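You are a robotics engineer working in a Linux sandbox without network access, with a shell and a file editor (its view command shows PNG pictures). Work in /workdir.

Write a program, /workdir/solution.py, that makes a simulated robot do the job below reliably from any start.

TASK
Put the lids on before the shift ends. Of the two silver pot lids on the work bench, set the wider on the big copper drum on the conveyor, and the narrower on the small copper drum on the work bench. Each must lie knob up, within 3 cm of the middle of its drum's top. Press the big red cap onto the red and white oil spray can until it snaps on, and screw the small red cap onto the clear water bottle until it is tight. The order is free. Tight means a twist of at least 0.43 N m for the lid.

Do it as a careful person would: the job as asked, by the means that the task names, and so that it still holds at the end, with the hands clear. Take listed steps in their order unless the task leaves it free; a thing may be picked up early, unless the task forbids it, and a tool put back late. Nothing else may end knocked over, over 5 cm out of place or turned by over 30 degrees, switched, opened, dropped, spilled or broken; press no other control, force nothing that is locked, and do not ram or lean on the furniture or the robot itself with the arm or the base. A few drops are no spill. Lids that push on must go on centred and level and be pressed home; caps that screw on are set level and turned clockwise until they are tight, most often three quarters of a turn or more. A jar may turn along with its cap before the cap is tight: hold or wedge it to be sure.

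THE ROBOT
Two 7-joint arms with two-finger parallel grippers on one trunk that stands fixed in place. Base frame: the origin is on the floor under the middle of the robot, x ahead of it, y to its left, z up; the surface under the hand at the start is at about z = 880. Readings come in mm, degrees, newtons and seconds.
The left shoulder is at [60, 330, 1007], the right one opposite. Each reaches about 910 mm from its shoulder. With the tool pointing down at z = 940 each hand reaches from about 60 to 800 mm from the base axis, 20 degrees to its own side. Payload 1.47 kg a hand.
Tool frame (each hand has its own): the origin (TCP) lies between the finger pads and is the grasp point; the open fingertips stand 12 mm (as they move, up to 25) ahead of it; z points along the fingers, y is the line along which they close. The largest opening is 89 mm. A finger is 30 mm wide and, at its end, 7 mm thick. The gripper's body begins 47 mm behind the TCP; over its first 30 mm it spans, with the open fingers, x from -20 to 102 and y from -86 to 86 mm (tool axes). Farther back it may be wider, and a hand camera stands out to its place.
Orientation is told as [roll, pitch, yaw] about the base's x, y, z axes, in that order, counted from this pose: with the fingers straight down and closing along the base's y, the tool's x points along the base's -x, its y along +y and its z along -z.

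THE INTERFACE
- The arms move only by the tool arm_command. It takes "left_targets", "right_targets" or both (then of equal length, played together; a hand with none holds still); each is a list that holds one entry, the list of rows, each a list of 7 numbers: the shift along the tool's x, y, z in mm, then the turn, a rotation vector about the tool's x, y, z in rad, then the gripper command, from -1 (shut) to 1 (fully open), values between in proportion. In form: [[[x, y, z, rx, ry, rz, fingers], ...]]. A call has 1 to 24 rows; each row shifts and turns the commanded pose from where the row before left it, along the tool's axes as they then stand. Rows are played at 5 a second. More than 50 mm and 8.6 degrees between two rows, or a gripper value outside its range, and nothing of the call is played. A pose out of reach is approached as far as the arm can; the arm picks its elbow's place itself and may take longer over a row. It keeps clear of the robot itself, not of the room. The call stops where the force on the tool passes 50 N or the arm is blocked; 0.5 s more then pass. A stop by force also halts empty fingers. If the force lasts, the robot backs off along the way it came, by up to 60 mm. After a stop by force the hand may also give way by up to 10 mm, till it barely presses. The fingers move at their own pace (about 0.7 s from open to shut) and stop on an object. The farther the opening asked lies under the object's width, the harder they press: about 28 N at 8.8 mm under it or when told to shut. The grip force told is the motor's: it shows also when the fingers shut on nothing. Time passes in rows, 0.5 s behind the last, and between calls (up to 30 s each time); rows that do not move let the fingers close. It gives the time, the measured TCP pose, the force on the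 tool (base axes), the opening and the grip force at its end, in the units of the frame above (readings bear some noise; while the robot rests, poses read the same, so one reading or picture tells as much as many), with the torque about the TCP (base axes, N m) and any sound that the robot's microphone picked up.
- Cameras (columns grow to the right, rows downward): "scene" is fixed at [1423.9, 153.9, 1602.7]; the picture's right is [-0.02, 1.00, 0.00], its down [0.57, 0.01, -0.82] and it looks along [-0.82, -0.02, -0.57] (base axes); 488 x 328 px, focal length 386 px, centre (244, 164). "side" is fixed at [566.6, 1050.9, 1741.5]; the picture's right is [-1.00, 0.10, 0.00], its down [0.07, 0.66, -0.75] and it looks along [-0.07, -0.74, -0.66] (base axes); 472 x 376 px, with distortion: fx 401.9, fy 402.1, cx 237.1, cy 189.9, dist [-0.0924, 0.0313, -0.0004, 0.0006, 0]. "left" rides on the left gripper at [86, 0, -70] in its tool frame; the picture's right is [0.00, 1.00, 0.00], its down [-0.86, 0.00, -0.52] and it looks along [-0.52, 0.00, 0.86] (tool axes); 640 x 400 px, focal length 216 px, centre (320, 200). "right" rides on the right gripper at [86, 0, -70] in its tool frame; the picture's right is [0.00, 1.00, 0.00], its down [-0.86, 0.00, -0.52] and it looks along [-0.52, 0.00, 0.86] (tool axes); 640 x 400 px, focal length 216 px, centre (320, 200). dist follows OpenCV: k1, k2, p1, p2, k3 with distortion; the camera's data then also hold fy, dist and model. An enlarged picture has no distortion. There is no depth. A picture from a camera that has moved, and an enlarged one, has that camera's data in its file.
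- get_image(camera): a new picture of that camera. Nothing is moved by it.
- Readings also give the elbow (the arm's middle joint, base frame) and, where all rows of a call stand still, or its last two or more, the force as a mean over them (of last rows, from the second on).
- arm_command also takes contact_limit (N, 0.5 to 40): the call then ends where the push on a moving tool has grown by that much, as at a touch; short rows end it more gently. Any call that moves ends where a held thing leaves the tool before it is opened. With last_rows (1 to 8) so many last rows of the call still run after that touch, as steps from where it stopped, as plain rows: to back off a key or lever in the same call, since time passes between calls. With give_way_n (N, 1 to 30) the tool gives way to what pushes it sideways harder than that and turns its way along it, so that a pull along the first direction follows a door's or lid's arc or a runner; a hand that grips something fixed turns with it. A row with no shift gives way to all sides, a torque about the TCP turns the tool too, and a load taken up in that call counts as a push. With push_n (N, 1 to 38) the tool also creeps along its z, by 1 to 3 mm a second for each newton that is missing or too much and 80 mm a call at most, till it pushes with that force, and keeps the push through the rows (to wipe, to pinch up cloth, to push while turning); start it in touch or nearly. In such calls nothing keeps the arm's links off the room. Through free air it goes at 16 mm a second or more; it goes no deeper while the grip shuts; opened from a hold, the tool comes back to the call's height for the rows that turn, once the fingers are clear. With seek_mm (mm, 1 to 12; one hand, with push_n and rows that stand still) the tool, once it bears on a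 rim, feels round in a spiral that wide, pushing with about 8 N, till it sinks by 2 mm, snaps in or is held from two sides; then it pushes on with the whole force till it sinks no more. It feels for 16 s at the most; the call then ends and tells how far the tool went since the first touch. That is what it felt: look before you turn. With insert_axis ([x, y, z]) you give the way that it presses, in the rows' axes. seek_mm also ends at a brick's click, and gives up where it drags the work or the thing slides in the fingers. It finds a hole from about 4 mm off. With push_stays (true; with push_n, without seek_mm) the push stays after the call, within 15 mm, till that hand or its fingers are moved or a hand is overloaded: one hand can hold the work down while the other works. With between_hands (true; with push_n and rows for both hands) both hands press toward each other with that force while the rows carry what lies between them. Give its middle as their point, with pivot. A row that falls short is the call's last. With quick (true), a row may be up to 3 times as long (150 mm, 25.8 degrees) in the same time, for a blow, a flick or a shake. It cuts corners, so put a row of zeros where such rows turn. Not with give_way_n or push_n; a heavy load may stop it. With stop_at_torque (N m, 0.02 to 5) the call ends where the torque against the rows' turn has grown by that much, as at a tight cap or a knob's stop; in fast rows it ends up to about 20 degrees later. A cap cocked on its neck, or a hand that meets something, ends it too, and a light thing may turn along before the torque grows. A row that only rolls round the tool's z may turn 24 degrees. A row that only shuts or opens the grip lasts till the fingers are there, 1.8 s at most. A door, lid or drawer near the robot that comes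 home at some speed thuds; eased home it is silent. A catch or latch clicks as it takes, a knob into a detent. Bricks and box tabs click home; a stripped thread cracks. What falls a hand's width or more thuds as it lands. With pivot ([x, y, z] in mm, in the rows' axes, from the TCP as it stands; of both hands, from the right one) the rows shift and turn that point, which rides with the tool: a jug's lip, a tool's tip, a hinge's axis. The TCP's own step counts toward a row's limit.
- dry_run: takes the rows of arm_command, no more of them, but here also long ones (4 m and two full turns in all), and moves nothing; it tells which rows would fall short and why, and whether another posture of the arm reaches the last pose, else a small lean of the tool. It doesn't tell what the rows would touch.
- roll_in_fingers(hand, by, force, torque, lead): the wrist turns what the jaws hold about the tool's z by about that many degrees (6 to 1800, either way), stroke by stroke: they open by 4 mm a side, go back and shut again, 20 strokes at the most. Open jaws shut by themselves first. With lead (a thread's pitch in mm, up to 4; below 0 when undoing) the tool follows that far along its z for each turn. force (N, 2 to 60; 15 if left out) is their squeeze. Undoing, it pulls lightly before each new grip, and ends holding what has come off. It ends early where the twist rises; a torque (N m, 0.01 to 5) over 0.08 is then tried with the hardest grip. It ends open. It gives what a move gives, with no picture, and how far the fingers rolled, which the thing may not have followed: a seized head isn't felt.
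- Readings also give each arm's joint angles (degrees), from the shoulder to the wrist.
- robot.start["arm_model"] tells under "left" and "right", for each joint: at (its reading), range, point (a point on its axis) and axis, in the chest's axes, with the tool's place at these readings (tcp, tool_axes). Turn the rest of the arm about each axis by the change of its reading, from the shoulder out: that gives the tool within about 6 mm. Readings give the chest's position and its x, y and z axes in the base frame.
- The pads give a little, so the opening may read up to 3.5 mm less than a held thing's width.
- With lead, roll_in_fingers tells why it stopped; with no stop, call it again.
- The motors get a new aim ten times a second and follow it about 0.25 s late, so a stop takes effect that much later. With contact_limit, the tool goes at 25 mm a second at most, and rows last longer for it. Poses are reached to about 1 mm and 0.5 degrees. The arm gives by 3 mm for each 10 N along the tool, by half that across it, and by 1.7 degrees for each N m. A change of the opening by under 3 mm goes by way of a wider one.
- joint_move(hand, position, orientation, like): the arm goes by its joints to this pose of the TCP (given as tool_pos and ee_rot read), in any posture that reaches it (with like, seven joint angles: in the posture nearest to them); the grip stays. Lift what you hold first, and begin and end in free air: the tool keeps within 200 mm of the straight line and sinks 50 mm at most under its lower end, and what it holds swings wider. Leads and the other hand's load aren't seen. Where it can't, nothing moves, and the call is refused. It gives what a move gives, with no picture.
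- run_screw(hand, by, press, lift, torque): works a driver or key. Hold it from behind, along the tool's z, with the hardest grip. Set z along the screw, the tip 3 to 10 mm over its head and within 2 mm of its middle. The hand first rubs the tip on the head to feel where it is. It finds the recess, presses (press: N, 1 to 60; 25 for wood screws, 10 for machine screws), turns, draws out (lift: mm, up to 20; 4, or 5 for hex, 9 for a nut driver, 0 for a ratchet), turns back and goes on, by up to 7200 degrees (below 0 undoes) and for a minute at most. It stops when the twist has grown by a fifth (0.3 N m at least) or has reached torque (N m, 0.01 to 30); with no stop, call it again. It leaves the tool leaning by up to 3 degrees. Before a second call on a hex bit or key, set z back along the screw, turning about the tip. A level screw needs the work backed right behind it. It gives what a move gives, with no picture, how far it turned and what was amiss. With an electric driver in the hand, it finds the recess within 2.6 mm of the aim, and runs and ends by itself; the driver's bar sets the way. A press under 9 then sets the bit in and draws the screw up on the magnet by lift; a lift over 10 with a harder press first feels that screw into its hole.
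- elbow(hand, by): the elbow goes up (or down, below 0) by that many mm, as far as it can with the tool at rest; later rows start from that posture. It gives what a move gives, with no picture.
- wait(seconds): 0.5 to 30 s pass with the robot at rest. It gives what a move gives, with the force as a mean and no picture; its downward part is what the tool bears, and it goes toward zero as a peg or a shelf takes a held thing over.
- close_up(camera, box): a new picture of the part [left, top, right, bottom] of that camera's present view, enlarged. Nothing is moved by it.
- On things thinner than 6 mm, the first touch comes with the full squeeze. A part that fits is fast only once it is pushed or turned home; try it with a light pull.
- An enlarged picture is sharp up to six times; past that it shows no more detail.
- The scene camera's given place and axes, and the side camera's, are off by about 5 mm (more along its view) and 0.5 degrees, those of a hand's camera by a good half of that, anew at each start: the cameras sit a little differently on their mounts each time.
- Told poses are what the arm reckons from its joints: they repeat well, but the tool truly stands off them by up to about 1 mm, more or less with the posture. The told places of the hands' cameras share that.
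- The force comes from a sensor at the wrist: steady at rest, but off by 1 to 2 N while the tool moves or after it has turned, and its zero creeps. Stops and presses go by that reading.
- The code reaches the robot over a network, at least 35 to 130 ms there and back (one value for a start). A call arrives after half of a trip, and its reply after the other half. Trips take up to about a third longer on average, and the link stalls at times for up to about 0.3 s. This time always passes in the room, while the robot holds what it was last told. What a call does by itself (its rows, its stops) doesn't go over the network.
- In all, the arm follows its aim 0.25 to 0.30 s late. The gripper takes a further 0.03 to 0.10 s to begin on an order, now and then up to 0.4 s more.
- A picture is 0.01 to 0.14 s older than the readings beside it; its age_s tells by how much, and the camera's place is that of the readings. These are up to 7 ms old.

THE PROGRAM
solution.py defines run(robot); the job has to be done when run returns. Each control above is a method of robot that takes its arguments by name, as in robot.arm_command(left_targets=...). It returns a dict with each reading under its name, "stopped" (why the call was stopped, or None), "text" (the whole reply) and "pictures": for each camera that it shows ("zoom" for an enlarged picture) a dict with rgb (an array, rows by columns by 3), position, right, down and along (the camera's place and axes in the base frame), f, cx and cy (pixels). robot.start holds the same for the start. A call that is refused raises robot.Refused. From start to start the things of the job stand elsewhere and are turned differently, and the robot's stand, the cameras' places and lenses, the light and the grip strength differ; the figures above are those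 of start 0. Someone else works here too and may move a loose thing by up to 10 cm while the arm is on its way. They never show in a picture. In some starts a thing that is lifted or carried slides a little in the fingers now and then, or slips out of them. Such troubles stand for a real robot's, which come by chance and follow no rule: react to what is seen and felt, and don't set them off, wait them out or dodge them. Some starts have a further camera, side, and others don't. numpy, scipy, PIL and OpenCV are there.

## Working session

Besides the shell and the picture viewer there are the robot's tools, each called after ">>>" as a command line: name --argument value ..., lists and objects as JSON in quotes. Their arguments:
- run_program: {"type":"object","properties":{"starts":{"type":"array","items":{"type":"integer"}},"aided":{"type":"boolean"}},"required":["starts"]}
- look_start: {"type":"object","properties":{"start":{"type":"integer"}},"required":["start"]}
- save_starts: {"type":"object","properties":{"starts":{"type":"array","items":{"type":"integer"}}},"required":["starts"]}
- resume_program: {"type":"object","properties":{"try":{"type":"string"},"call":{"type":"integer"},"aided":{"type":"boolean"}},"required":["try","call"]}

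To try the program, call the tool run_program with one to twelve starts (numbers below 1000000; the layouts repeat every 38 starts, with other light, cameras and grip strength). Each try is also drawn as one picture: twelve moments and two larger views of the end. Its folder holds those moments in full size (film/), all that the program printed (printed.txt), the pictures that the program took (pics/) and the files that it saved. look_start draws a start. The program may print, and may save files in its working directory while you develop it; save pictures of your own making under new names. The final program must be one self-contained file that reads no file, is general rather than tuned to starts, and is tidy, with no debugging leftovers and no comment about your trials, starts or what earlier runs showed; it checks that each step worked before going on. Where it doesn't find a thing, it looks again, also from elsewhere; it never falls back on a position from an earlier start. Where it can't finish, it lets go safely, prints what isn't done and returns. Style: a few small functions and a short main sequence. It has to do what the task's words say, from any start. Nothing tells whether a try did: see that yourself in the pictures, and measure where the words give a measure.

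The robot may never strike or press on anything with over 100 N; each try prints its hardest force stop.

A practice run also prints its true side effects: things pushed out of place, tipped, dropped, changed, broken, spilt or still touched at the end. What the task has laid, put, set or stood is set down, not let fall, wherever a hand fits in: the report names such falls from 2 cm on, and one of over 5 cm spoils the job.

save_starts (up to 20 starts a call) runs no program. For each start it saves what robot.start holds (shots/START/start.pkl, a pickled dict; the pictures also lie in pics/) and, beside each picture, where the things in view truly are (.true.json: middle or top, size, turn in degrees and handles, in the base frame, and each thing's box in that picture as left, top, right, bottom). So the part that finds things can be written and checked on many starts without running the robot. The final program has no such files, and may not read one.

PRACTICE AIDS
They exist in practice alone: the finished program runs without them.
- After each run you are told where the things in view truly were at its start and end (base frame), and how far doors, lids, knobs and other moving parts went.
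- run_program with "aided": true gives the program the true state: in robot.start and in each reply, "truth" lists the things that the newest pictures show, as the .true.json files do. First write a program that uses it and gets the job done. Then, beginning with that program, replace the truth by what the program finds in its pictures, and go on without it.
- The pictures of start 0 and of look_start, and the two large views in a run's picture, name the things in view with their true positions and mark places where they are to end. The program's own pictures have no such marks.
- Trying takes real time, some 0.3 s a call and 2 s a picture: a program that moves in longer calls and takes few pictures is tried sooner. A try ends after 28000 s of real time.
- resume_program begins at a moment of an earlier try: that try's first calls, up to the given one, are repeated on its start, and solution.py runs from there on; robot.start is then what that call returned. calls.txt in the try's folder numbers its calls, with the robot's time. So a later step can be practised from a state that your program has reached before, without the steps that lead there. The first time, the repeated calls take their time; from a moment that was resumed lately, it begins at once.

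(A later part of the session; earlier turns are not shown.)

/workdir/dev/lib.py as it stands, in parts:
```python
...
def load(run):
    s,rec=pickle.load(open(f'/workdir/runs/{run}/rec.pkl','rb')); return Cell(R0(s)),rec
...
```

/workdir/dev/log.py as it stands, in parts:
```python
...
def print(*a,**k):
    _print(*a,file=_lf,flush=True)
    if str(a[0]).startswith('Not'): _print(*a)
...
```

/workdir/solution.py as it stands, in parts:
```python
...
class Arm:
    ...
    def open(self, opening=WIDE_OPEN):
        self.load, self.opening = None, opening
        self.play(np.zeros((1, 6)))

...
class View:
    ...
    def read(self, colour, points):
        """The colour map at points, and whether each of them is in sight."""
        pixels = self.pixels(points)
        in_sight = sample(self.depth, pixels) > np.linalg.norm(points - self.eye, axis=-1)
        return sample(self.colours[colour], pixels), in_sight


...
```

>>> run_program --starts '[164,165,166,167,168,169,170,171,172,173,174,175]' --aided false

```text
start 164: the program ran to its end; ended at 474 s after 340 calls; force stops 0; side effects: none; picture: runs/029_start164/film.png
truly, at the start (base frame, mm): metal lid middle [583.0, 91.0, 911.0], turned 51.0 degrees; second copper drum top top [911.0, -129.0, 1024.0], turned 134.0 degrees; small pot lid middle [393.0, 413.0, 911.0], turned -162.0 degrees; drum small top top [610.0, 350.0, 1000.0], turned -130.0 degrees; penetrating oil can middle [417.0, -159.0, 961.0], turned -91.0 degrees; rinse water bottle middle [456.0, -268.0, 1001.0], turned 36.0 degrees; lid middle [380.0, -20.0, 903.0], turned -90.0 degrees; lid middle [600.0, -130.0, 891.0], turned -90.0 degrees
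truly, at the end (base frame, mm): metal lid middle [914.0, -125.0, 1055.0], turned -44.0 degrees; second copper drum top top [911.0, -129.0, 1024.0], turned 134.0 degrees; small pot lid middle [612.0, 354.0, 1031.0], turned -154.0 degrees; drum small top top [610.0, 350.0, 1000.0], turned -130.0 degrees; penetrating oil can middle [416.0, -160.0, 961.0], turned -91.0 degrees; rinse water bottle middle [455.0, -270.0, 1001.0], turned 35.0 degrees; lid middle [455.0, -270.0, 1116.0], turned -5.0 degrees; lid middle [416.0, -160.0, 1033.0], turned 105.0 degrees; small copper drum middle [610.0, 350.0, 940.0], turned -90.0 degrees
Looking again, as the big cap is not in the fingers.

start 165: the program ran to its end; ended at 496 s after 365 calls; force stops 0; side effects: none; picture: runs/029_start165/film.png
truly, at the start (base frame, mm): metal lid middle [549.0, 5.0, 911.0], turned -82.0 degrees; second copper drum top top [912.0, -170.0, 1024.0], turned -79.0 degrees; small pot lid middle [243.0, 144.0, 911.0], turned -156.0 degrees; drum small top top [560.0, 250.0, 1000.0], turned -130.0 degrees; penetrating oil can middle [227.0, -104.0, 961.0], turned -151.0 degrees; rinse water bottle middle [413.0, -413.0, 1001.0], turned -21.0 degrees; lid middle [330.0, -120.0, 903.0], turned -90.0 degrees; small copper drum middle [560.0, 250.0, 940.0], turned -90.0 degrees
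truly, at the end (base frame, mm): metal lid middle [908.0, -165.0, 1055.0], turned -136.0 degrees; second copper drum top top [912.0, -170.0, 1024.0], turned -79.0 degrees; small pot lid middle [558.0, 252.0, 1031.0], turned -149.0 degrees; drum small top top [560.0, 250.0, 1000.0], turned -130.0 degrees; penetrating oil can middle [227.0, -103.0, 961.0], turned -151.0 degrees; rinse water bottle middle [414.0, -414.0, 1001.0], turned -19.0 degrees; lid middle [414.0, -414.0, 1116.0], turned -4.0 degrees; small copper drum middle [560.0, 250.0, 940.0], turned -90.0 degrees; sanding block middle [520.0, 470.0, 895.0], turned -10.0 degrees; bolt middle [438.0, 550.0, 889.0], turned -90.0 degrees; lid middle [227.0, -103.0, 1033.0], turned 64.0 degrees
Looking again, as the big cap is not in the fingers.
Looking again, as the narrow lid is not in the fingers.
Looking again, as the fingers have no proper hold on the narrow lid.

start 166: the program ran to its end; ended at 325 s after 234 calls; force stops 0; side effects: none; picture: runs/029_start166/film.png
truly, at the start (base frame, mm): metal lid middle [596.0, -18.0, 911.0], turned -52.0 degrees; second copper drum top top [899.0, -67.0, 1024.0], turned 67.0 degrees; small pot lid middle [364.0, 169.0, 911.0], turned -58.0 degrees; drum small top top [610.0, 300.0, 1000.0], turned -130.0 degrees; penetrating oil can middle [284.0, 6.0, 961.0], turned -8.0 degrees; rinse water bottle middle [265.0, -98.0, 1001.0], turned -159.0 degrees; lid middle [380.0, -70.0, 903.0], turned -90.0 degrees
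truly, at the end (base frame, mm): metal lid middle [896.0, -71.0, 1055.0], turned 5.0 degrees; second copper drum top top [899.0, -67.0, 1024.0], turned 67.0 degrees; small pot lid middle [615.0, 301.0, 1031.0], turned -64.0 degrees; drum small top top [610.0, 300.0, 1000.0], turned -130.0 degrees; penetrating oil can middle [283.0, 8.0, 961.0], turned -8.0 degrees; rinse water bottle middle [266.0, -95.0, 1001.0], turned -158.0 degrees; lid middle [266.0, -95.0, 1115.0], turned 4.0 degrees; small copper drum middle [610.0, 300.0, 940.0], turned -90.0 degrees; sanding block middle [570.0, 520.0, 895.0], turned -10.0 degrees; bolt middle [488.0, 600.0, 889.0], turned -90.0 degrees

start 167: the program ran to its end; ended at 287 s after 235 calls; force stops 0; side effects: none; picture: runs/029_start167/film.png
truly, at the start (base frame, mm): metal lid middle [547.0, -11.0, 911.0], turned 175.0 degrees; second copper drum top top [883.0, -109.0, 1024.0], turned -97.0 degrees; small pot lid middle [248.0, 263.0, 911.0], turned 45.0 degrees; drum small top top [510.0, 216.0, 1000.0], turned -124.0 degrees; penetrating oil can middle [343.0, 43.0, 961.0], turned 85.0 degrees; rinse water bottle middle [231.0, -212.0, 1001.0], turned 107.0 degrees; small copper drum middle [510.0, 216.0, 940.0], turned -84.0 degrees; lid middle [330.0, -120.0, 903.0], turned -90.0 degrees; lid middle [550.0, -230.0, 891.0], turned -90.0 degrees
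truly, at the end (base frame, mm): metal lid middle [874.0, -110.0, 1055.0], turned 177.0 degrees; second copper drum top top [883.0, -109.0, 1024.0], turned -97.0 degrees; small pot lid middle [508.0, 216.0, 1031.0], turned 5.0 degrees; drum small top top [510.0, 216.0, 1000.0], turned -124.0 degrees; penetrating oil can middle [340.0, 41.0, 961.0], turned 85.0 degrees; rinse water bottle middle [229.0, -213.0, 1001.0], turned 106.0 degrees; lid middle [229.0, -213.0, 1116.0], turned 9.0 degrees; small copper drum middle [510.0, 216.0, 940.0], turned -84.0 degrees; sanding block middle [520.0, 470.0, 895.0], turned -10.0 degrees; bolt middle [438.0, 550.0, 889.0], turned -90.0 degrees

start 168: the program ran to its end; ended at 318 s after 238 calls; force stops 0; side effects: none; picture: runs/029_start168/film.png
truly, at the start (base frame, mm): metal lid middle [557.0, 10.0, 911.0], turned -80.0 degrees; second copper drum top top [877.0, 107.0, 1024.0], turned 97.0 degrees; small pot lid middle [340.0, 358.0, 911.0], turned -49.0 degrees; drum small top top [560.0, 350.0, 1000.0], turned -130.0 degrees; penetrating oil can middle [240.0, 135.0, 961.0], turned -152.0 degrees; rinse water bottle middle [258.0, -166.0, 1001.0], turned -146.0 degrees; lid middle [330.0, -20.0, 903.0], turned -90.0 degrees; small copper drum middle [560.0, 350.0, 940.0], turned -90.0 degrees; lid middle [550.0, -130.0, 891.0], turned -90.0 degrees
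truly, at the end (base frame, mm): metal lid middle [883.0, 110.0, 1055.0], turned -102.0 degrees; second copper drum top top [877.0, 107.0, 1024.0], turned 97.0 degrees; small pot lid middle [564.0, 355.0, 1031.0], turned -38.0 degrees; drum small top top [560.0, 350.0, 1000.0], turned -130.0 degrees; penetrating oil can middle [240.0, 134.0, 961.0], turned -151.0 degrees; rinse water bottle middle [256.0, -165.0, 1001.0], turned -146.0 degrees; lid middle [256.0, -165.0, 1116.0], turned 4.0 degrees; small copper drum middle [560.0, 350.0, 940.0], turned -90.0 degrees; lid middle [240.0, 134.0, 1033.0], turned -84.0 degrees; sanding block middle [520.0, 570.0, 895.0], turned -10.0 degrees

start 169: the program ran to its end; ended at 429 s after 325 calls; force stops 0; side effects: none; picture: runs/029_start169/film.png
truly, at the start (base frame, mm): metal lid middle [568.0, -146.0, 911.0], turned -107.0 degrees; second copper drum top top [923.0, -182.0, 1024.0], turned -168.0 degrees; small pot lid middle [295.0, 234.0, 911.0], turned 27.0 degrees; drum small top top [560.0, 150.0, 1000.0], turned -130.0 degrees; penetrating oil can middle [291.0, 35.0, 961.0], turned 8.0 degrees; rinse water bottle middle [233.0, -236.0, 1001.0], turned -157.0 degrees; bolt middle [438.0, 450.0, 889.0], turned -90.0 degrees; sanding block middle [520.0, 370.0, 895.0], turned -10.0 degrees; bolt middle [438.0, 540.0, 889.0], turned -83.0 degrees; polish tin middle [515.0, 520.0, 893.0], turned -80.0 degrees; nut middle [595.0, 330.0, 884.0], turned -70.0 degrees; nut middle [595.0, 295.0, 884.0], turned -90.0 degrees; small copper drum middle [560.0, 150.0, 940.0], turned -90.0 degrees; lid middle [330.0, -220.0, 903.0], turned -90.0 degrees; hand brush middle [650.0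, 470.0, 919.0], turned -87.0 degrees; ink pad middle [393.0, 725.0, 888.0], turned 0.0 degrees
truly, at the end (base frame, mm): metal lid middle [922.0, -182.0, 1055.0], turned 162.0 degrees; second copper drum top top [923.0, -182.0, 1024.0], turned -168.0 degrees; small pot lid middle [560.0, 148.0, 1031.0], turned 21.0 degrees; drum small top top [560.0, 150.0, 1000.0], turned -130.0 degrees; penetrating oil can middle [291.0, 33.0, 961.0], turned 8.0 degrees; rinse water bottle middle [232.0, -235.0, 1001.0], turned -165.0 degrees; lid middle [232.0, -235.0, 1116.0], turned 101.0 degrees; bolt middle [438.0, 450.0, 889.0], turned -90.0 degrees; bolt middle [438.0, 540.0, 889.0], turned -83.0 degrees; sanding block middle [520.0, 370.0, 895.0], turned -10.0 degrees; polish tin middle [515.0, 520.0, 893.0], turned -80.0 degrees; hand brush middle [650.0, 470.0, 919.0], turned -87.0 degrees
truly, parts that move: degreaser bottle trigger turns from 0 (shut) to 20 (open) degrees: -0 at the start, -0 to -0 on the way, -0 at the end
Looking again, as the fingers have no proper hold on the narrow lid.

start 170: the program ran to its end; ended at 431 s after 345 calls; force stops 0; side effects: none; picture: runs/029_start170/film.png
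truly, at the start (base frame, mm): metal lid middle [529.0, -20.0, 911.0], turned -127.0 degrees; second copper drum top top [896.0, -82.0, 1024.0], turned 177.0 degrees; small pot lid middle [275.0, 380.0, 911.0], turned -165.0 degrees; drum small top top [510.0, 248.0, 1000.0], turned -43.0 degrees; penetrating oil can middle [427.0, -239.0, 961.0], turned 13.0 degrees; rinse water bottle middle [228.0, -333.0, 1001.0], turned 10.0 degrees; lid middle [330.0, -120.0, 903.0], turned -90.0 degrees; small copper drum middle [510.0, 248.0, 940.0], turned -3.0 degrees
truly, at the end (base frame, mm): metal lid middle [902.0, -78.0, 1055.0], turned -84.0 degrees; second copper drum top top [896.0, -82.0, 1024.0], turned 177.0 degrees; small pot lid middle [513.0, 246.0, 1031.0], turned -173.0 degrees; drum small top top [510.0, 248.0, 1000.0], turned -43.0 degrees; penetrating oil can middle [426.0, -237.0, 961.0], turned 13.0 degrees; rinse water bottle middle [224.0, -334.0, 1001.0], turned 9.0 degrees; lid middle [224.0, -334.0, 1116.0], turned -12.0 degrees; lid middle [426.0, -237.0, 1033.0], turned -81.0 degrees; small copper drum middle [510.0, 248.0, 940.0], turned -3.0 degrees; sanding block middle [520.0, 470.0, 895.0], turned -10.0 degrees; bolt middle [438.0, 550.0, 889.0], turned -90.0 degrees

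start 171: the program ran to its end; ended at 361 s after 298 calls; force stops 0; side effects: none; picture: runs/029_start171/film.png
truly, at the start (base frame, mm): metal lid middle [555.0, 129.0, 911.0], turned -46.0 degrees; second copper drum top top [915.0, 59.0, 1024.0], turned 159.0 degrees; small pot lid middle [339.0, 408.0, 911.0], turned -77.0 degrees; drum small top top [560.0, 450.0, 1000.0], turned -130.0 degrees; penetrating oil can middle [237.0, 208.0, 961.0], turned -171.0 degrees; rinse water bottle middle [303.0, -87.0, 1001.0], turned 167.0 degrees; lid middle [330.0, 80.0, 903.0], turned -90.0 degrees; lid middle [550.0, -30.0, 891.0], turned -90.0 degrees
truly, at the end (base frame, mm): metal lid middle [905.0, 61.0, 1055.0], turned -126.0 degrees; second copper drum top top [915.0, 59.0, 1024.0], turned 159.0 degrees; small pot lid middle [561.0, 450.0, 1031.0], turned -95.0 degrees; drum small top top [560.0, 450.0, 1000.0], turned -130.0 degrees; penetrating oil can middle [239.0, 209.0, 961.0], turned -171.0 degrees; rinse water bottle middle [300.0, -86.0, 1001.0], turned 169.0 degrees; lid middle [239.0, 209.0, 1033.0], turned -83.0 degrees; small copper drum middle [560.0, 450.0, 940.0], turned -90.0 degrees; lid middle [300.0, -86.0, 1115.0], turned -16.0 degrees

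start 172: the program ran to its end; ended at 319 s after 240 calls; force stops 0; side effects: none; picture: runs/029_start172/film.png
truly, at the start (base frame, mm): metal lid middle [550.0, 17.0, 911.0], turned -78.0 degrees; second copper drum top top [882.0, -129.0, 1024.0], turned 156.0 degrees; small pot lid middle [354.0, 301.0, 911.0], turned -177.0 degrees; drum small top top [560.0, 300.0, 1000.0], turned -130.0 degrees; penetrating oil can middle [321.0, 64.0, 961.0], turned -54.0 degrees; rinse water bottle middle [396.0, -327.0, 1001.0], turned -44.0 degrees; small copper drum middle [560.0, 300.0, 940.0], turned -90.0 degrees; lid middle [330.0, -70.0, 903.0], turned -90.0 degrees
truly, at the end (base frame, mm): metal lid middle [879.0, -131.0, 1055.0], turned -169.0 degrees; second copper drum top top [882.0, -129.0, 1024.0], turned 156.0 degrees; small pot lid middle [563.0, 298.0, 1031.0], turned 170.0 degrees; drum small top top [560.0, 300.0, 1000.0], turned -130.0 degrees; penetrating oil can middle [320.0, 65.0, 961.0], turned -54.0 degrees; rinse water bottle middle [393.0, -326.0, 1001.0], turned -47.0 degrees; lid middle [393.0, -326.0, 1116.0], turned -15.0 degrees; small copper drum middle [560.0, 300.0, 940.0], turned -90.0 degrees; sanding block middle [520.0, 520.0, 895.0], turned -10.0 degrees; bolt middle [438.0, 600.0, 889.0], turned -90.0 degrees; lid middle [320.0, 65.0, 1033.0], turned 14.0 degrees; nut middle [595.0, 445.0, 884.0], turned -90.0 degrees

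start 173: the program ran to its end; ended at 434 s after 332 calls; force stops 0; side effects: none; picture: runs/029_start173/film.png
truly, at the start (base frame, mm): metal lid middle [605.0, -57.0, 911.0], turned 87.0 degrees; second copper drum top top [890.0, -253.0, 1024.0], turned 1.0 degrees; small pot lid middle [299.0, 85.0, 911.0], turned -71.0 degrees; drum small top top [586.0, 170.0, 1000.0], turned 54.0 degrees; penetrating oil can middle [304.0, -65.0, 961.0], turned -78.0 degrees; rinse water bottle middle [414.0, -347.0, 1001.0], turned -29.0 degrees; small copper drum middle [586.0, 170.0, 940.0], turned 94.0 degrees; lid middle [380.0, -170.0, 903.0], turned -90.0 degrees
truly, at the end (base frame, mm): metal lid middle [899.0, -248.0, 1055.0], turned -5.0 degrees; second copper drum top top [890.0, -253.0, 1024.0], turned 1.0 degrees; small pot lid middle [588.0, 177.0, 1031.0], turned -70.0 degrees; drum small top top [586.0, 170.0, 1000.0], turned 54.0 degrees; penetrating oil can middle [303.0, -66.0, 961.0], turned -78.0 degrees; rinse water bottle middle [414.0, -350.0, 1001.0], turned -27.0 degrees; lid middle [414.0, -350.0, 1116.0], turned -19.0 degrees; bolt middle [488.0, 500.0, 889.0], turned -90.0 degrees; sanding block middle [570.0, 420.0, 895.0], turned -10.0 degrees; bolt middle [488.0, 590.0, 889.0], turned -83.0 degrees; lid middle [303.0, -66.0, 1033.0], turned 21.0 degrees
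Looking again, as the wide lid is not in the fingers.
Looking again, as the wide lid is not in the fingers.

start 174: the program ran to its end; ended at 307 s after 232 calls; force stops 0; side effects: none; picture: runs/029_start174/film.png
truly, at the start (base frame, mm): metal lid middle [544.0, 160.0, 911.0], turned 6.0 degrees; second copper drum top top [935.0, 156.0, 1024.0], turned 53.0 degrees; small pot lid middle [318.0, 367.0, 911.0], turned 133.0 degrees; drum small top top [562.0, 474.0, 1000.0], turned -50.0 degrees; penetrating oil can middle [270.0, 139.0, 961.0], turned 118.0 degrees; rinse water bottle middle [366.0, -16.0, 1001.0], turned 98.0 degrees; lid middle [380.0, 130.0, 903.0], turned -90.0 degrees; small copper drum middle [562.0, 474.0, 940.0], turned -10.0 degrees
truly, at the end (base frame, mm): metal lid middle [928.0, 156.0, 1055.0], turned 114.0 degrees; second copper drum top top [935.0, 156.0, 1024.0], turned 53.0 degrees; small pot lid middle [560.0, 475.0, 1031.0], turned 141.0 degrees; drum small top top [562.0, 474.0, 1000.0], turned -50.0 degrees; penetrating oil can middle [269.0, 139.0, 961.0], turned 118.0 degrees; rinse water bottle middle [368.0, -13.0, 1001.0], turned 96.0 degrees; small copper drum middle [562.0, 474.0, 940.0], turned -10.0 degrees; lid middle [269.0, 139.0, 1033.0], turned -56.0 degrees; lid middle [368.0, -13.0, 1116.0], turned -16.0 degrees

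start 175: the program ran to its end; ended at 320 s after 242 calls; force stops 0; side effects: none; picture: runs/029_start175/film.png
truly, at the start (base frame, mm): metal lid middle [606.0, -195.0, 911.0], turned 90.0 degrees; second copper drum top top [910.0, -252.0, 1024.0], turned -63.0 degrees; small pot lid middle [342.0, 196.0, 911.0], turned -12.0 degrees; drum small top top [610.0, 100.0, 1000.0], turned -130.0 degrees; penetrating oil can middle [461.0, -125.0, 961.0], turned 82.0 degrees; rinse water bottle middle [332.0, -526.0, 1001.0], turned 129.0 degrees; small copper drum middle [610.0, 100.0, 940.0], turned -90.0 degrees; lid middle [380.0, -270.0, 903.0], turned -90.0 degrees
truly, at the end (base frame, mm): metal lid middle [912.0, -251.0, 1055.0], turned 21.0 degrees; second copper drum top top [910.0, -252.0, 1024.0], turned -63.0 degrees; small pot lid middle [611.0, 100.0, 1031.0], turned -9.0 degrees; drum small top top [610.0, 100.0, 1000.0], turned -130.0 degrees; penetrating oil can middle [460.0, -125.0, 961.0], turned 82.0 degrees; rinse water bottle middle [335.0, -526.0, 1001.0], turned 132.0 degrees; lid middle [335.0, -526.0, 1116.0], turned 3.0 degrees; lid middle [460.0, -125.0, 1033.0], turned -12.0 degrees; bolt middle [488.0, 400.0, 889.0], turned -90.0 degrees; bolt middle [488.0, 490.0, 889.0], turned -83.0 degrees; polish tin middle [565.0, 470.0, 893.0], turned -80.0 degrees; sanding block middle [570.0, 320.0, 895.0], turned -10.0 degrees
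```

```bash
cd /workdir; cp solution.py dev/final_029.py; ls runs/029_start166/pics | tail -6; ls runs/029_start166/pics | grep -c png; grep -n -i "snap" runs/029_start166/calls.txt | head -3; python3 - <<'E'
import json,glob
f=sorted(glob.glob('/workdir/runs/029_start166/pics/*scene*.json'))[-1]; print(f,open(f).read()[:500])
E
```

```text
262_right.json
262_right.png
263_left.json
263_left.png
264_side.json
264_side.png
110
/workdir/runs/029_start166/pics/261_scene.json {"position": [638.5, -531.9, 1884.6], "right": [0.9702, 0.2423, 0.0], "down": [0.2032, -0.8136, -0.5448], "along": [-0.132, 0.5286, -0.8385], "f": 384.4, "cx": 244.0, "cy": 164.0, "age_s": 0.05}
```

```bash
cd /workdir; python3 - <<'E'
import json,glob,cv2,numpy as np
rows=[]
for s,can in [(166,(283,8)),(167,(340,41)),(169,(291,33)),(168,(240,134))]:
    ims=[]
    for cam in ('scene','side'):
        fs=sorted(glob.glob(f'runs/029_start{s}/pics/*_{cam}.json'))
        if not fs: ims.append(np.zeros((300,220,3),np.uint8)); continue
        c=json.load(open(fs[-1])); im=cv2.imread(fs[-1][:-4]+'png')
        def px(p):
            l=(np.array(p,float)-c['position'])@np.array([c['right'],c['down'],c['along']]).T; return l[:2]/l[2]*c['f']+[c['cx'],c['cy']]
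        u=px((*can,975)); crop=cv2.getRectSubPix(im,(55,75),tuple(map(float,u)))
        crop=cv2.resize(crop,None,fx=4,fy=4,interpolation=cv2.INTER_CUBIC)
        t=((px((*can,1056))-u)*4+[110,150]).astype(int); cv2.drawMarker(crop,tuple(t.tolist()),(0,255,0),0,8)
        cv2.putText(crop,f'{s} {cam}',(3,14),0,.5,(0,255,255),1); ims.append(crop)
    rows.append(np.vstack(ims))
cv2.imwrite('dev/v.jpg',np.hstack(rows))
E
```

```text
(no output)
```

View /workdir/dev/v.jpg

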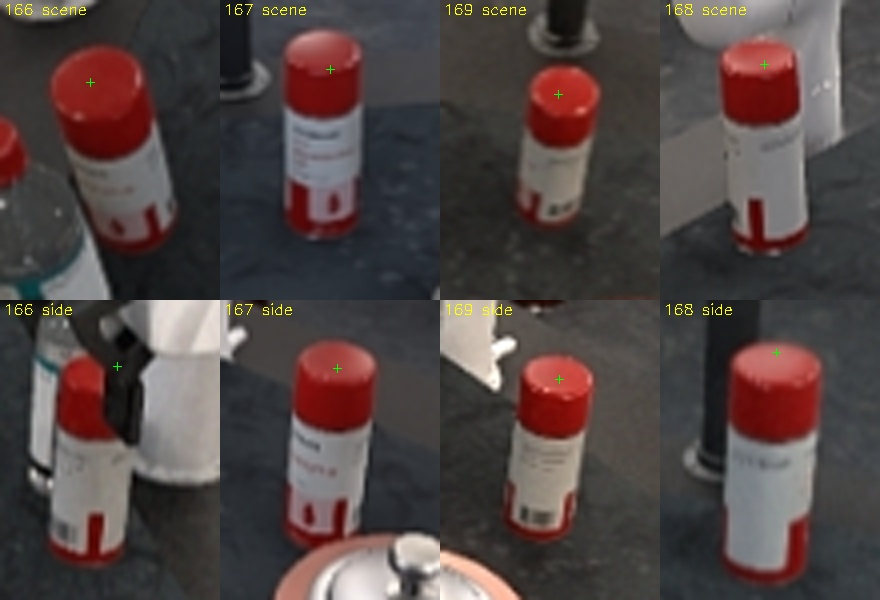

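>>> run_program --starts '[176,177,178,180,181,182,183,184,185,187,188,189]' --aided false

```text
start 176: the program ran to its end; ended at 394 s after 287 calls; force stops 0; side effects: none; picture: runs/030_start176/film.png
truly, at the start (base frame, mm): metal lid middle [610.0, -87.0, 911.0], turned -1.0 degrees; second copper drum top top [937.0, -161.0, 1024.0], turned 130.0 degrees; small pot lid middle [320.0, 217.0, 911.0], turned 175.0 degrees; drum small top top [593.0, 186.0, 1000.0], turned -27.0 degrees; penetrating oil can middle [343.0, -213.0, 961.0], turned -128.0 degrees; rinse water bottle middle [425.0, -364.0, 1001.0], turned -97.0 degrees; small copper drum middle [593.0, 186.0, 940.0], turned 13.0 degrees; lid middle [380.0, -120.0, 903.0], turned -90.0 degrees
truly, at the end (base frame, mm): metal lid middle [928.0, -157.0, 1055.0], turned -92.0 degrees; second copper drum top top [937.0, -161.0, 1024.0], turned 130.0 degrees; small pot lid middle [592.0, 187.0, 1031.0], turned 138.0 degrees; drum small top top [593.0, 186.0, 1000.0], turned -27.0 degrees; penetrating oil can middle [342.0, -208.0, 961.0], turned -129.0 degrees; rinse water bottle middle [426.0, -366.0, 1001.0], turned -97.0 degrees; lid middle [426.0, -366.0, 1116.0], turned -17.0 degrees; lid middle [342.0, -208.0, 1033.0], turned -159.0 degrees; bolt middle [488.0, 550.0, 889.0], turned -90.0 degrees; sanding block middle [570.0, 470.0, 895.0], turned -10.0 degrees; small copper drum middle [593.0, 186.0, 940.0], turned 13.0 degrees

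start 177: the program ran to its end; ended at 315 s after 237 calls; force stops 0; side effects: none; picture: runs/030_start177/film.png
truly, at the start (base frame, mm): metal lid middle [613.0, 84.0, 911.0], turned 92.0 degrees; second copper drum top top [901.0, 173.0, 1024.0], turned 86.0 degrees; small pot lid middle [282.0, 103.0, 911.0], turned -9.0 degrees; drum small top top [505.0, 312.0, 1000.0], turned -39.0 degrees; penetrating oil can middle [443.0, -208.0, 961.0], turned 14.0 degrees; rinse water bottle middle [481.0, -81.0, 1001.0], turned -74.0 degrees; lid middle [380.0, -70.0, 903.0], turned -90.0 degrees; small copper drum middle [505.0, 312.0, 940.0], turned 1.0 degrees; lid middle [600.0, -180.0, 891.0], turned -90.0 degrees
truly, at the end (base frame, mm): metal lid middle [911.0, 175.0, 1055.0], turned 87.0 degrees; second copper drum top top [901.0, 173.0, 1024.0], turned 86.0 degrees; small pot lid middle [505.0, 308.0, 1031.0], turned 5.0 degrees; drum small top top [505.0, 312.0, 1000.0], turned -39.0 degrees; penetrating oil can middle [441.0, -209.0, 961.0], turned 14.0 degrees; rinse water bottle middle [481.0, -80.0, 1001.0], turned -70.0 degrees; lid middle [441.0, -209.0, 1033.0], turned -88.0 degrees; small copper drum middle [505.0, 312.0, 940.0], turned 1.0 degrees; lid middle [481.0, -80.0, 1116.0], turned 41.0 degrees; sanding block middle [570.0, 520.0, 895.0], turned -10.0 degrees; bolt middle [488.0, 600.0, 889.0], turned -90.0 degrees

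start 178: the program ran to its end; ended at 319 s after 234 calls; force stops 0; side effects: none; picture: runs/030_start178/film.png
truly, at the start (base frame, mm): metal lid middle [635.0, 275.0, 911.0], turned 175.0 degrees; second copper drum top top [920.0, 266.0, 1024.0], turned -138.0 degrees; small pot lid middle [388.0, 622.0, 911.0], turned 65.0 degrees; drum small top top [610.0, 500.0, 1000.0], turned -130.0 degrees; penetrating oil can middle [483.0, 228.0, 961.0], turned -13.0 degrees; rinse water bottle middle [319.0, -133.0, 1001.0], turned 103.0 degrees; lid middle [380.0, 130.0, 903.0], turned -90.0 degrees; lid middle [600.0, 20.0, 891.0], turned -90.0 degrees
truly, at the end (base frame, mm): metal lid middle [925.0, 267.0, 1055.0], turned 86.0 degrees; second copper drum top top [920.0, 266.0, 1024.0], turned -138.0 degrees; small pot lid middle [605.0, 503.0, 1031.0], turned 70.0 degrees; drum small top top [610.0, 500.0, 1000.0], turned -130.0 degrees; penetrating oil can middle [482.0, 228.0, 961.0], turned -13.0 degrees; rinse water bottle middle [322.0, -129.0, 1001.0], turned 101.0 degrees; lid middle [482.0, 228.0, 1033.0], turned -71.0 degrees; lid middle [322.0, -129.0, 1116.0], turned -91.0 degrees; small copper drum middle [610.0, 500.0, 940.0], turned -90.0 degrees

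start 180: the program ran to its end; ended at 366 s after 269 calls; force stops 0; side effects: none; picture: runs/030_start180/film.png
truly, at the start (base frame, mm): metal lid middle [606.0, 69.0, 911.0], turned -100.0 degrees; second copper drum top top [924.0, -161.0, 1024.0], turned 109.0 degrees; small pot lid middle [373.0, 330.0, 911.0], turned 178.0 degrees; drum small top top [610.0, 350.0, 1000.0], turned -130.0 degrees; penetrating oil can middle [304.0, 93.0, 961.0], turned 111.0 degrees; rinse water bottle middle [280.0, -122.0, 1001.0], turned -18.0 degrees; lid middle [380.0, -20.0, 903.0], turned -90.0 degrees; lid middle [600.0, -130.0, 891.0], turned -90.0 degrees
truly, at the end (base frame, mm): metal lid middle [924.0, -166.0, 1055.0], turned -116.0 degrees; second copper drum top top [924.0, -161.0, 1024.0], turned 109.0 degrees; small pot lid middle [614.0, 348.0, 1031.0], turned -162.0 degrees; drum small top top [610.0, 350.0, 1000.0], turned -130.0 degrees; penetrating oil can middle [304.0, 93.0, 961.0], turned 111.0 degrees; rinse water bottle middle [278.0, -121.0, 1001.0], turned -17.0 degrees; lid middle [278.0, -121.0, 1115.0], turned -20.0 degrees; small copper drum middle [610.0, 350.0, 940.0], turned -90.0 degrees; lid middle [304.0, 93.0, 1033.0], turned -102.0 degrees
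Looking again, as the fingers have no proper hold on the narrow lid.

start 181: the program ran to its end; ended at 312 s after 234 calls; force stops 0; side effects: none; picture: runs/030_start181/film.png
truly, at the start (base frame, mm): metal lid middle [608.0, -39.0, 911.0], turned -11.0 degrees; second copper drum top top [930.0, 155.0, 1024.0], turned -24.0 degrees; small pot lid middle [396.0, 166.0, 911.0], turned -180.0 degrees; drum small top top [637.0, 257.0, 1000.0], turned 150.0 degrees; penetrating oil can middle [319.0, -101.0, 961.0], turned 161.0 degrees; rinse water bottle middle [437.0, -197.0, 1001.0], turned -13.0 degrees; lid middle [430.0, -70.0, 903.0], turned -90.0 degrees
truly, at the end (base frame, mm): metal lid middle [930.0, 157.0, 1055.0], turned 32.0 degrees; second copper drum top top [930.0, 155.0, 1024.0], turned -24.0 degrees; small pot lid middle [642.0, 259.0, 1031.0], turned 154.0 degrees; drum small top top [637.0, 257.0, 1000.0], turned 150.0 degrees; penetrating oil can middle [319.0, -101.0, 961.0], turned 161.0 degrees; rinse water bottle middle [435.0, -199.0, 1001.0], turned -12.0 degrees; lid middle [435.0, -199.0, 1115.0], turned -10.0 degrees; lid middle [319.0, -101.0, 1033.0], turned -70.0 degrees; small copper drum middle [637.0, 257.0, 940.0], turned -170.0 degrees

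start 182: the program ran to its end; ended at 380 s after 284 calls; force stops 0; side effects: none; picture: runs/030_start182/film.png
truly, at the start (base frame, mm): metal lid middle [583.0, -20.0, 911.0], turned -90.0 degrees; second copper drum top top [894.0, -142.0, 1024.0], turned 77.0 degrees; small pot lid middle [357.0, 129.0, 911.0], turned -176.0 degrees; drum small top top [560.0, 250.0, 1000.0], turned -130.0 degrees; penetrating oil can middle [425.0, -84.0, 961.0], turned -150.0 degrees; rinse water bottle middle [393.0, -398.0, 1001.0], turned 129.0 degrees; lid middle [330.0, -120.0, 903.0], turned -90.0 degrees; small copper drum middle [560.0, 250.0, 940.0], turned -90.0 degrees; lid middle [550.0, -230.0, 891.0], turned -90.0 degrees
truly, at the end (base frame, mm): metal lid middle [896.0, -133.0, 1055.0], turned -178.0 degrees; second copper drum top top [894.0, -142.0, 1024.0], turned 77.0 degrees; small pot lid middle [558.0, 254.0, 1031.0], turned -156.0 degrees; drum small top top [560.0, 250.0, 1000.0], turned -130.0 degrees; penetrating oil can middle [424.0, -85.0, 961.0], turned -150.0 degrees; rinse water bottle middle [393.0, -400.0, 1001.0], turned 128.0 degrees; lid middle [393.0, -400.0, 1116.0], turned -3.0 degrees; small copper drum middle [560.0, 250.0, 940.0], turned -90.0 degrees; sanding block middle [520.0, 470.0, 895.0], turned -10.0 degrees; bolt middle [438.0, 550.0, 889.0], turned -90.0 degrees; lid middle [424.0, -85.0, 1033.0], turned -18.0 degrees
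Looking again, as the narrow lid is not in the fingers.

start 183: the program ran to its end; ended at 365 s after 284 calls; force stops 0; side effects: none; picture: runs/030_start183/film.png
truly, at the start (base frame, mm): metal lid middle [491.0, 14.0, 911.0], turned 17.0 degrees; second copper drum top top [903.0, -87.0, 1024.0], turned 79.0 degrees; small pot lid middle [360.0, 280.0, 911.0], turned -101.0 degrees; drum small top top [566.0, 256.0, 1000.0], turned -42.0 degrees; penetrating oil can middle [280.0, 17.0, 961.0], turned -89.0 degrees; rinse water bottle middle [408.0, -421.0, 1001.0], turned 18.0 degrees; small copper drum middle [566.0, 256.0, 940.0], turned -2.0 degrees; lid middle [330.0, -120.0, 903.0], turned -90.0 degrees; lid middle [550.0, -230.0, 891.0], turned -90.0 degrees
truly, at the end (base frame, mm): metal lid middle [901.0, -93.0, 1055.0], turned -66.0 degrees; second copper drum top top [903.0, -87.0, 1024.0], turned 79.0 degrees; small pot lid middle [567.0, 257.0, 1031.0], turned -129.0 degrees; drum small top top [566.0, 256.0, 1000.0], turned -42.0 degrees; penetrating oil can middle [279.0, 16.0, 961.0], turned -89.0 degrees; rinse water bottle middle [408.0, -421.0, 1001.0], turned 19.0 degrees; lid middle [408.0, -421.0, 1115.0], turned 11.0 degrees; small copper drum middle [566.0, 256.0, 940.0], turned -2.0 degrees; sanding block middle [520.0, 470.0, 895.0], turned -10.0 degrees; bolt middle [438.0, 550.0, 889.0], turned -90.0 degrees
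Looking again, as the small cap is not in the fingers.

start 184: the program ran to its end; ended at 395 s after 321 calls; force stops 0; side effects: none; picture: runs/030_start184/film.png
truly, at the start (base frame, mm): metal lid middle [567.0, 9.0, 911.0], turned 87.0 degrees; second copper drum top top [911.0, -87.0, 1024.0], turned -131.0 degrees; small pot lid middle [303.0, 210.0, 911.0], turned 4.0 degrees; drum small top top [583.0, 231.0, 1000.0], turned -128.0 degrees; penetrating oil can middle [421.0, -28.0, 961.0], turned -113.0 degrees; rinse water bottle middle [444.0, -316.0, 1001.0], turned 151.0 degrees; lid middle [380.0, -120.0, 903.0], turned -90.0 degrees; small copper drum middle [583.0, 231.0, 940.0], turned -88.0 degrees
truly, at the end (base frame, mm): metal lid middle [911.0, -83.0, 1055.0], turned -10.0 degrees; second copper drum top top [911.0, -87.0, 1024.0], turned -131.0 degrees; small pot lid middle [585.0, 230.0, 1031.0], turned -7.0 degrees; drum small top top [583.0, 231.0, 1000.0], turned -128.0 degrees; penetrating oil can middle [420.0, -28.0, 961.0], turned -113.0 degrees; rinse water bottle middle [443.0, -318.0, 1001.0], turned 150.0 degrees; lid middle [443.0, -318.0, 1116.0], turned 14.0 degrees; small copper drum middle [583.0, 231.0, 940.0], turned -88.0 degrees; bolt middle [488.0, 550.0, 889.0], turned -90.0 degrees; sanding block middle [570.0, 470.0, 895.0], turned -10.0 degrees
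Looking again, as the narrow lid is not in the fingers.
Looking again, as the narrow lid is not in the fingers.

start 185: the program ran to its end; ended at 305 s after 244 calls; force stops 0; side effects: none; picture: runs/030_start185/film.png
truly, at the start (base frame, mm): metal lid middle [589.0, 50.0, 911.0], turned -176.0 degrees; second copper drum top top [913.0, 80.0, 1024.0], turned 41.0 degrees; small pot lid middle [327.0, 254.0, 911.0], turned -172.0 degrees; drum small top top [610.0, 300.0, 1000.0], turned -130.0 degrees; penetrating oil can middle [364.0, -162.0, 961.0], turned -41.0 degrees; rinse water bottle middle [481.0, -352.0, 1001.0], turned 113.0 degrees; lid middle [380.0, -70.0, 903.0], turned -90.0 degrees
truly, at the end (base frame, mm): metal lid middle [908.0, 83.0, 1055.0], turned 155.0 degrees; second copper drum top top [913.0, 80.0, 1024.0], turned 41.0 degrees; small pot lid middle [614.0, 302.0, 1031.0], turned -175.0 degrees; drum small top top [610.0, 300.0, 1000.0], turned -130.0 degrees; penetrating oil can middle [363.0, -161.0, 961.0], turned -41.0 degrees; rinse water bottle middle [477.0, -354.0, 1001.0], turned 114.0 degrees; lid middle [477.0, -354.0, 1116.0], turned -1.0 degrees; lid middle [363.0, -161.0, 1033.0], turned -171.0 degrees; small copper drum middle [610.0, 300.0, 940.0], turned -90.0 degrees; sanding block middle [570.0, 520.0, 895.0], turned -10.0 degrees; bolt middle [488.0, 600.0, 889.0], turned -90.0 degrees

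start 187: the program ran to its end; ended at 398 s after 281 calls; force stops 0; side effects: none; picture: runs/030_start187/film.png
truly, at the start (base frame, mm): metal lid middle [633.0, 30.0, 911.0], turned -90.0 degrees; second copper drum top top [928.0, -137.0, 1024.0], turned -144.0 degrees; small pot lid middle [337.0, 165.0, 911.0], turned -63.0 degrees; drum small top top [591.0, 255.0, 1000.0], turned 135.0 degrees; penetrating oil can middle [470.0, 10.0, 961.0], turned 66.0 degrees; rinse water bottle middle [471.0, -326.0, 1001.0], turned 131.0 degrees; lid middle [380.0, -70.0, 903.0], turned -90.0 degrees
truly, at the end (base frame, mm): metal lid middle [925.0, -138.0, 1055.0], turned 173.0 degrees; second copper drum top top [928.0, -137.0, 1024.0], turned -144.0 degrees; small pot lid middle [591.0, 260.0, 1031.0], turned -56.0 degrees; drum small top top [591.0, 255.0, 1000.0], turned 135.0 degrees; penetrating oil can middle [469.0, 12.0, 961.0], turned 66.0 degrees; rinse water bottle middle [470.0, -327.0, 1001.0], turned 129.0 degrees; lid middle [470.0, -327.0, 1115.0], turned -4.0 degrees; small copper drum middle [591.0, 255.0, 940.0], turned 175.0 degrees; sanding block middle [570.0, 520.0, 895.0], turned -10.0 degrees; bolt middle [488.0, 600.0, 889.0], turned -90.0 degrees
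Looking again, as the wide lid is not in the fingers.

start 188: the program ran to its end; ended at 316 s after 243 calls; force stops 0; side effects: none; picture: runs/030_start188/film.png
truly, at the start (base frame, mm): metal lid middle [573.0, 85.0, 911.0], turned 64.0 degrees; second copper drum top top [903.0, 68.0, 1024.0], turned -23.0 degrees; small pot lid middle [384.0, 316.0, 911.0], turned 103.0 degrees; drum small top top [610.0, 400.0, 1000.0], turned -130.0 degrees; penetrating oil can middle [389.0, 148.0, 961.0], turned -11.0 degrees; rinse water bottle middle [298.0, -78.0, 1001.0], turned 23.0 degrees; lid middle [380.0, 30.0, 903.0], turned -90.0 degrees; lid middle [600.0, -80.0, 891.0], turned -90.0 degrees; small copper drum middle [610.0, 400.0, 940.0], turned -90.0 degrees
truly, at the end (base frame, mm): metal lid middle [906.0, 68.0, 1055.0], turned -18.0 degrees; second copper drum top top [903.0, 68.0, 1024.0], turned -23.0 degrees; small pot lid middle [612.0, 403.0, 1031.0], turned 113.0 degrees; drum small top top [610.0, 400.0, 1000.0], turned -130.0 degrees; penetrating oil can middle [388.0, 148.0, 961.0], turned -11.0 degrees; rinse water bottle middle [297.0, -80.0, 1001.0], turned 21.0 degrees; lid middle [388.0, 148.0, 1033.0], turned -93.0 degrees; small copper drum middle [610.0, 400.0, 940.0], turned -90.0 degrees; lid middle [297.0, -80.0, 1116.0], turned -24.0 degrees

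start 189: the program ran to its end; ended at 308 s after 237 calls; force stops 0; side effects: none; picture: runs/030_start189/film.png
truly, at the start (base frame, mm): metal lid middle [484.0, 218.0, 911.0], turned -170.0 degrees; second copper drum top top [892.0, 76.0, 1024.0], turned -108.0 degrees; small pot lid middle [300.0, 536.0, 911.0], turned 67.0 degrees; drum small top top [572.0, 457.0, 1000.0], turned 138.0 degrees; penetrating oil can middle [238.0, 75.0, 961.0], turned -136.0 degrees; rinse water bottle middle [208.0, -174.0, 1001.0], turned -43.0 degrees; lid middle [550.0, -30.0, 891.0], turned -90.0 degrees; lid middle [330.0, 80.0, 903.0], turned -90.0 degrees; small copper drum middle [572.0, 457.0, 940.0], turned 178.0 degrees
truly, at the end (base frame, mm): metal lid middle [888.0, 77.0, 1055.0], turned 88.0 degrees; second copper drum top top [892.0, 76.0, 1024.0], turned -108.0 degrees; small pot lid middle [566.0, 461.0, 1031.0], turned 70.0 degrees; drum small top top [572.0, 457.0, 1000.0], turned 138.0 degrees; penetrating oil can middle [237.0, 76.0, 961.0], turned -136.0 degrees; rinse water bottle middle [207.0, -171.0, 1001.0], turned -44.0 degrees; lid middle [207.0, -171.0, 1116.0], turned -139.0 degrees; small copper drum middle [572.0, 457.0, 940.0], turned 178.0 degrees
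```

```bash
cd /workdir; python3 - <<'E'
import json,glob,cv2,numpy as np
rows=[]
for s,can in [(183,(279,16)),(184,(420,-28)),(187,(469,12)),(189,(237,76))]:
    ims=[]
    for cam in ('scene','side'):
        fs=sorted(glob.glob(f'runs/030_start{s}/pics/*_{cam}.json'))
        if not fs: ims.append(np.zeros((300,220,3),np.uint8)); continue
        c=json.load(open(fs[-1])); im=cv2.imread(fs[-1][:-4]+'png')
        def px(p):
            l=(np.array(p,float)-c['position'])@np.array([c['right'],c['down'],c['along']]).T; return l[:2]/l[2]*c['f']+[c['cx'],c['cy']]
        u=px((*can,975)); crop=cv2.getRectSubPix(im,(55,75),tuple(map(float,u)))
        crop=cv2.resize(crop,None,fx=4,fy=4,interpolation=cv2.INTER_CUBIC)
        cv2.putText(crop,f'{s} {cam}',(3,14),0,.5,(0,255,255),1); ims.append(crop)
    rows.append(np.vstack(ims))
cv2.imwrite('dev/v.jpg',np.hstack(rows))
E
cmp solution.py runs/030_start189/solution.py && cmp solution.py dev/final_029.py && echo same; grep -n -i -E "truth|pickle|[^._a-z]open\('|print\(|start [0-9]|debug|TODO|#.*(run|trial)" solution.py; cat runs/0{29,30}_*/printed.txt | sort | uniq -c; grep -l "not in the fingers" runs/0{29,30}_*/printed.txt | wc -l
```

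```text
same
1241:            print(f'Looking again, as {trouble}.')
1246:        print(f'Not done: {name}.')
      2 Looking again, as the big cap is not in the fingers.
      3 Looking again, as the fingers have no proper hold on the narrow lid.
      4 Looking again, as the narrow lid is not in the fingers.
      1 Looking again, as the small cap is not in the fingers.
      3 Looking again, as the wide lid is not in the fingers.
7
```

View /workdir/dev/v.jpg

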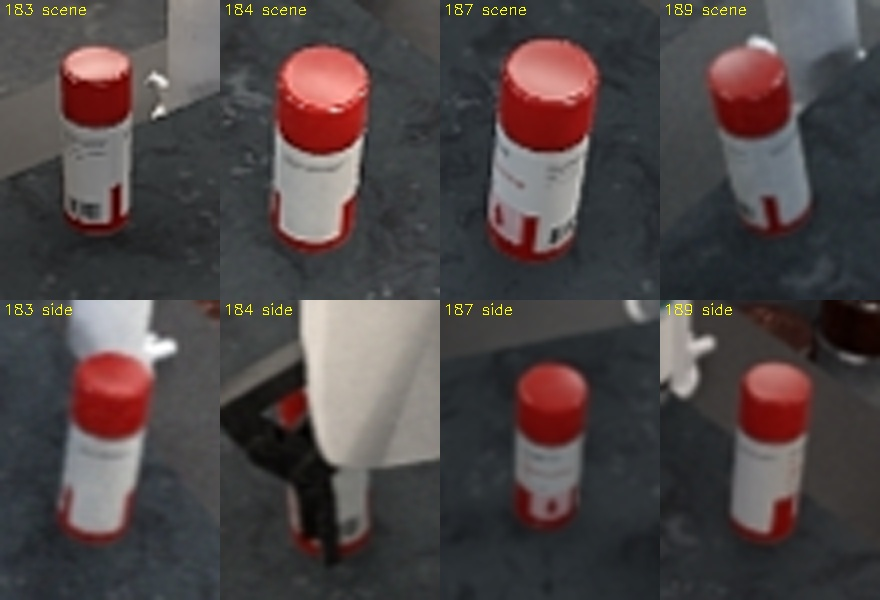

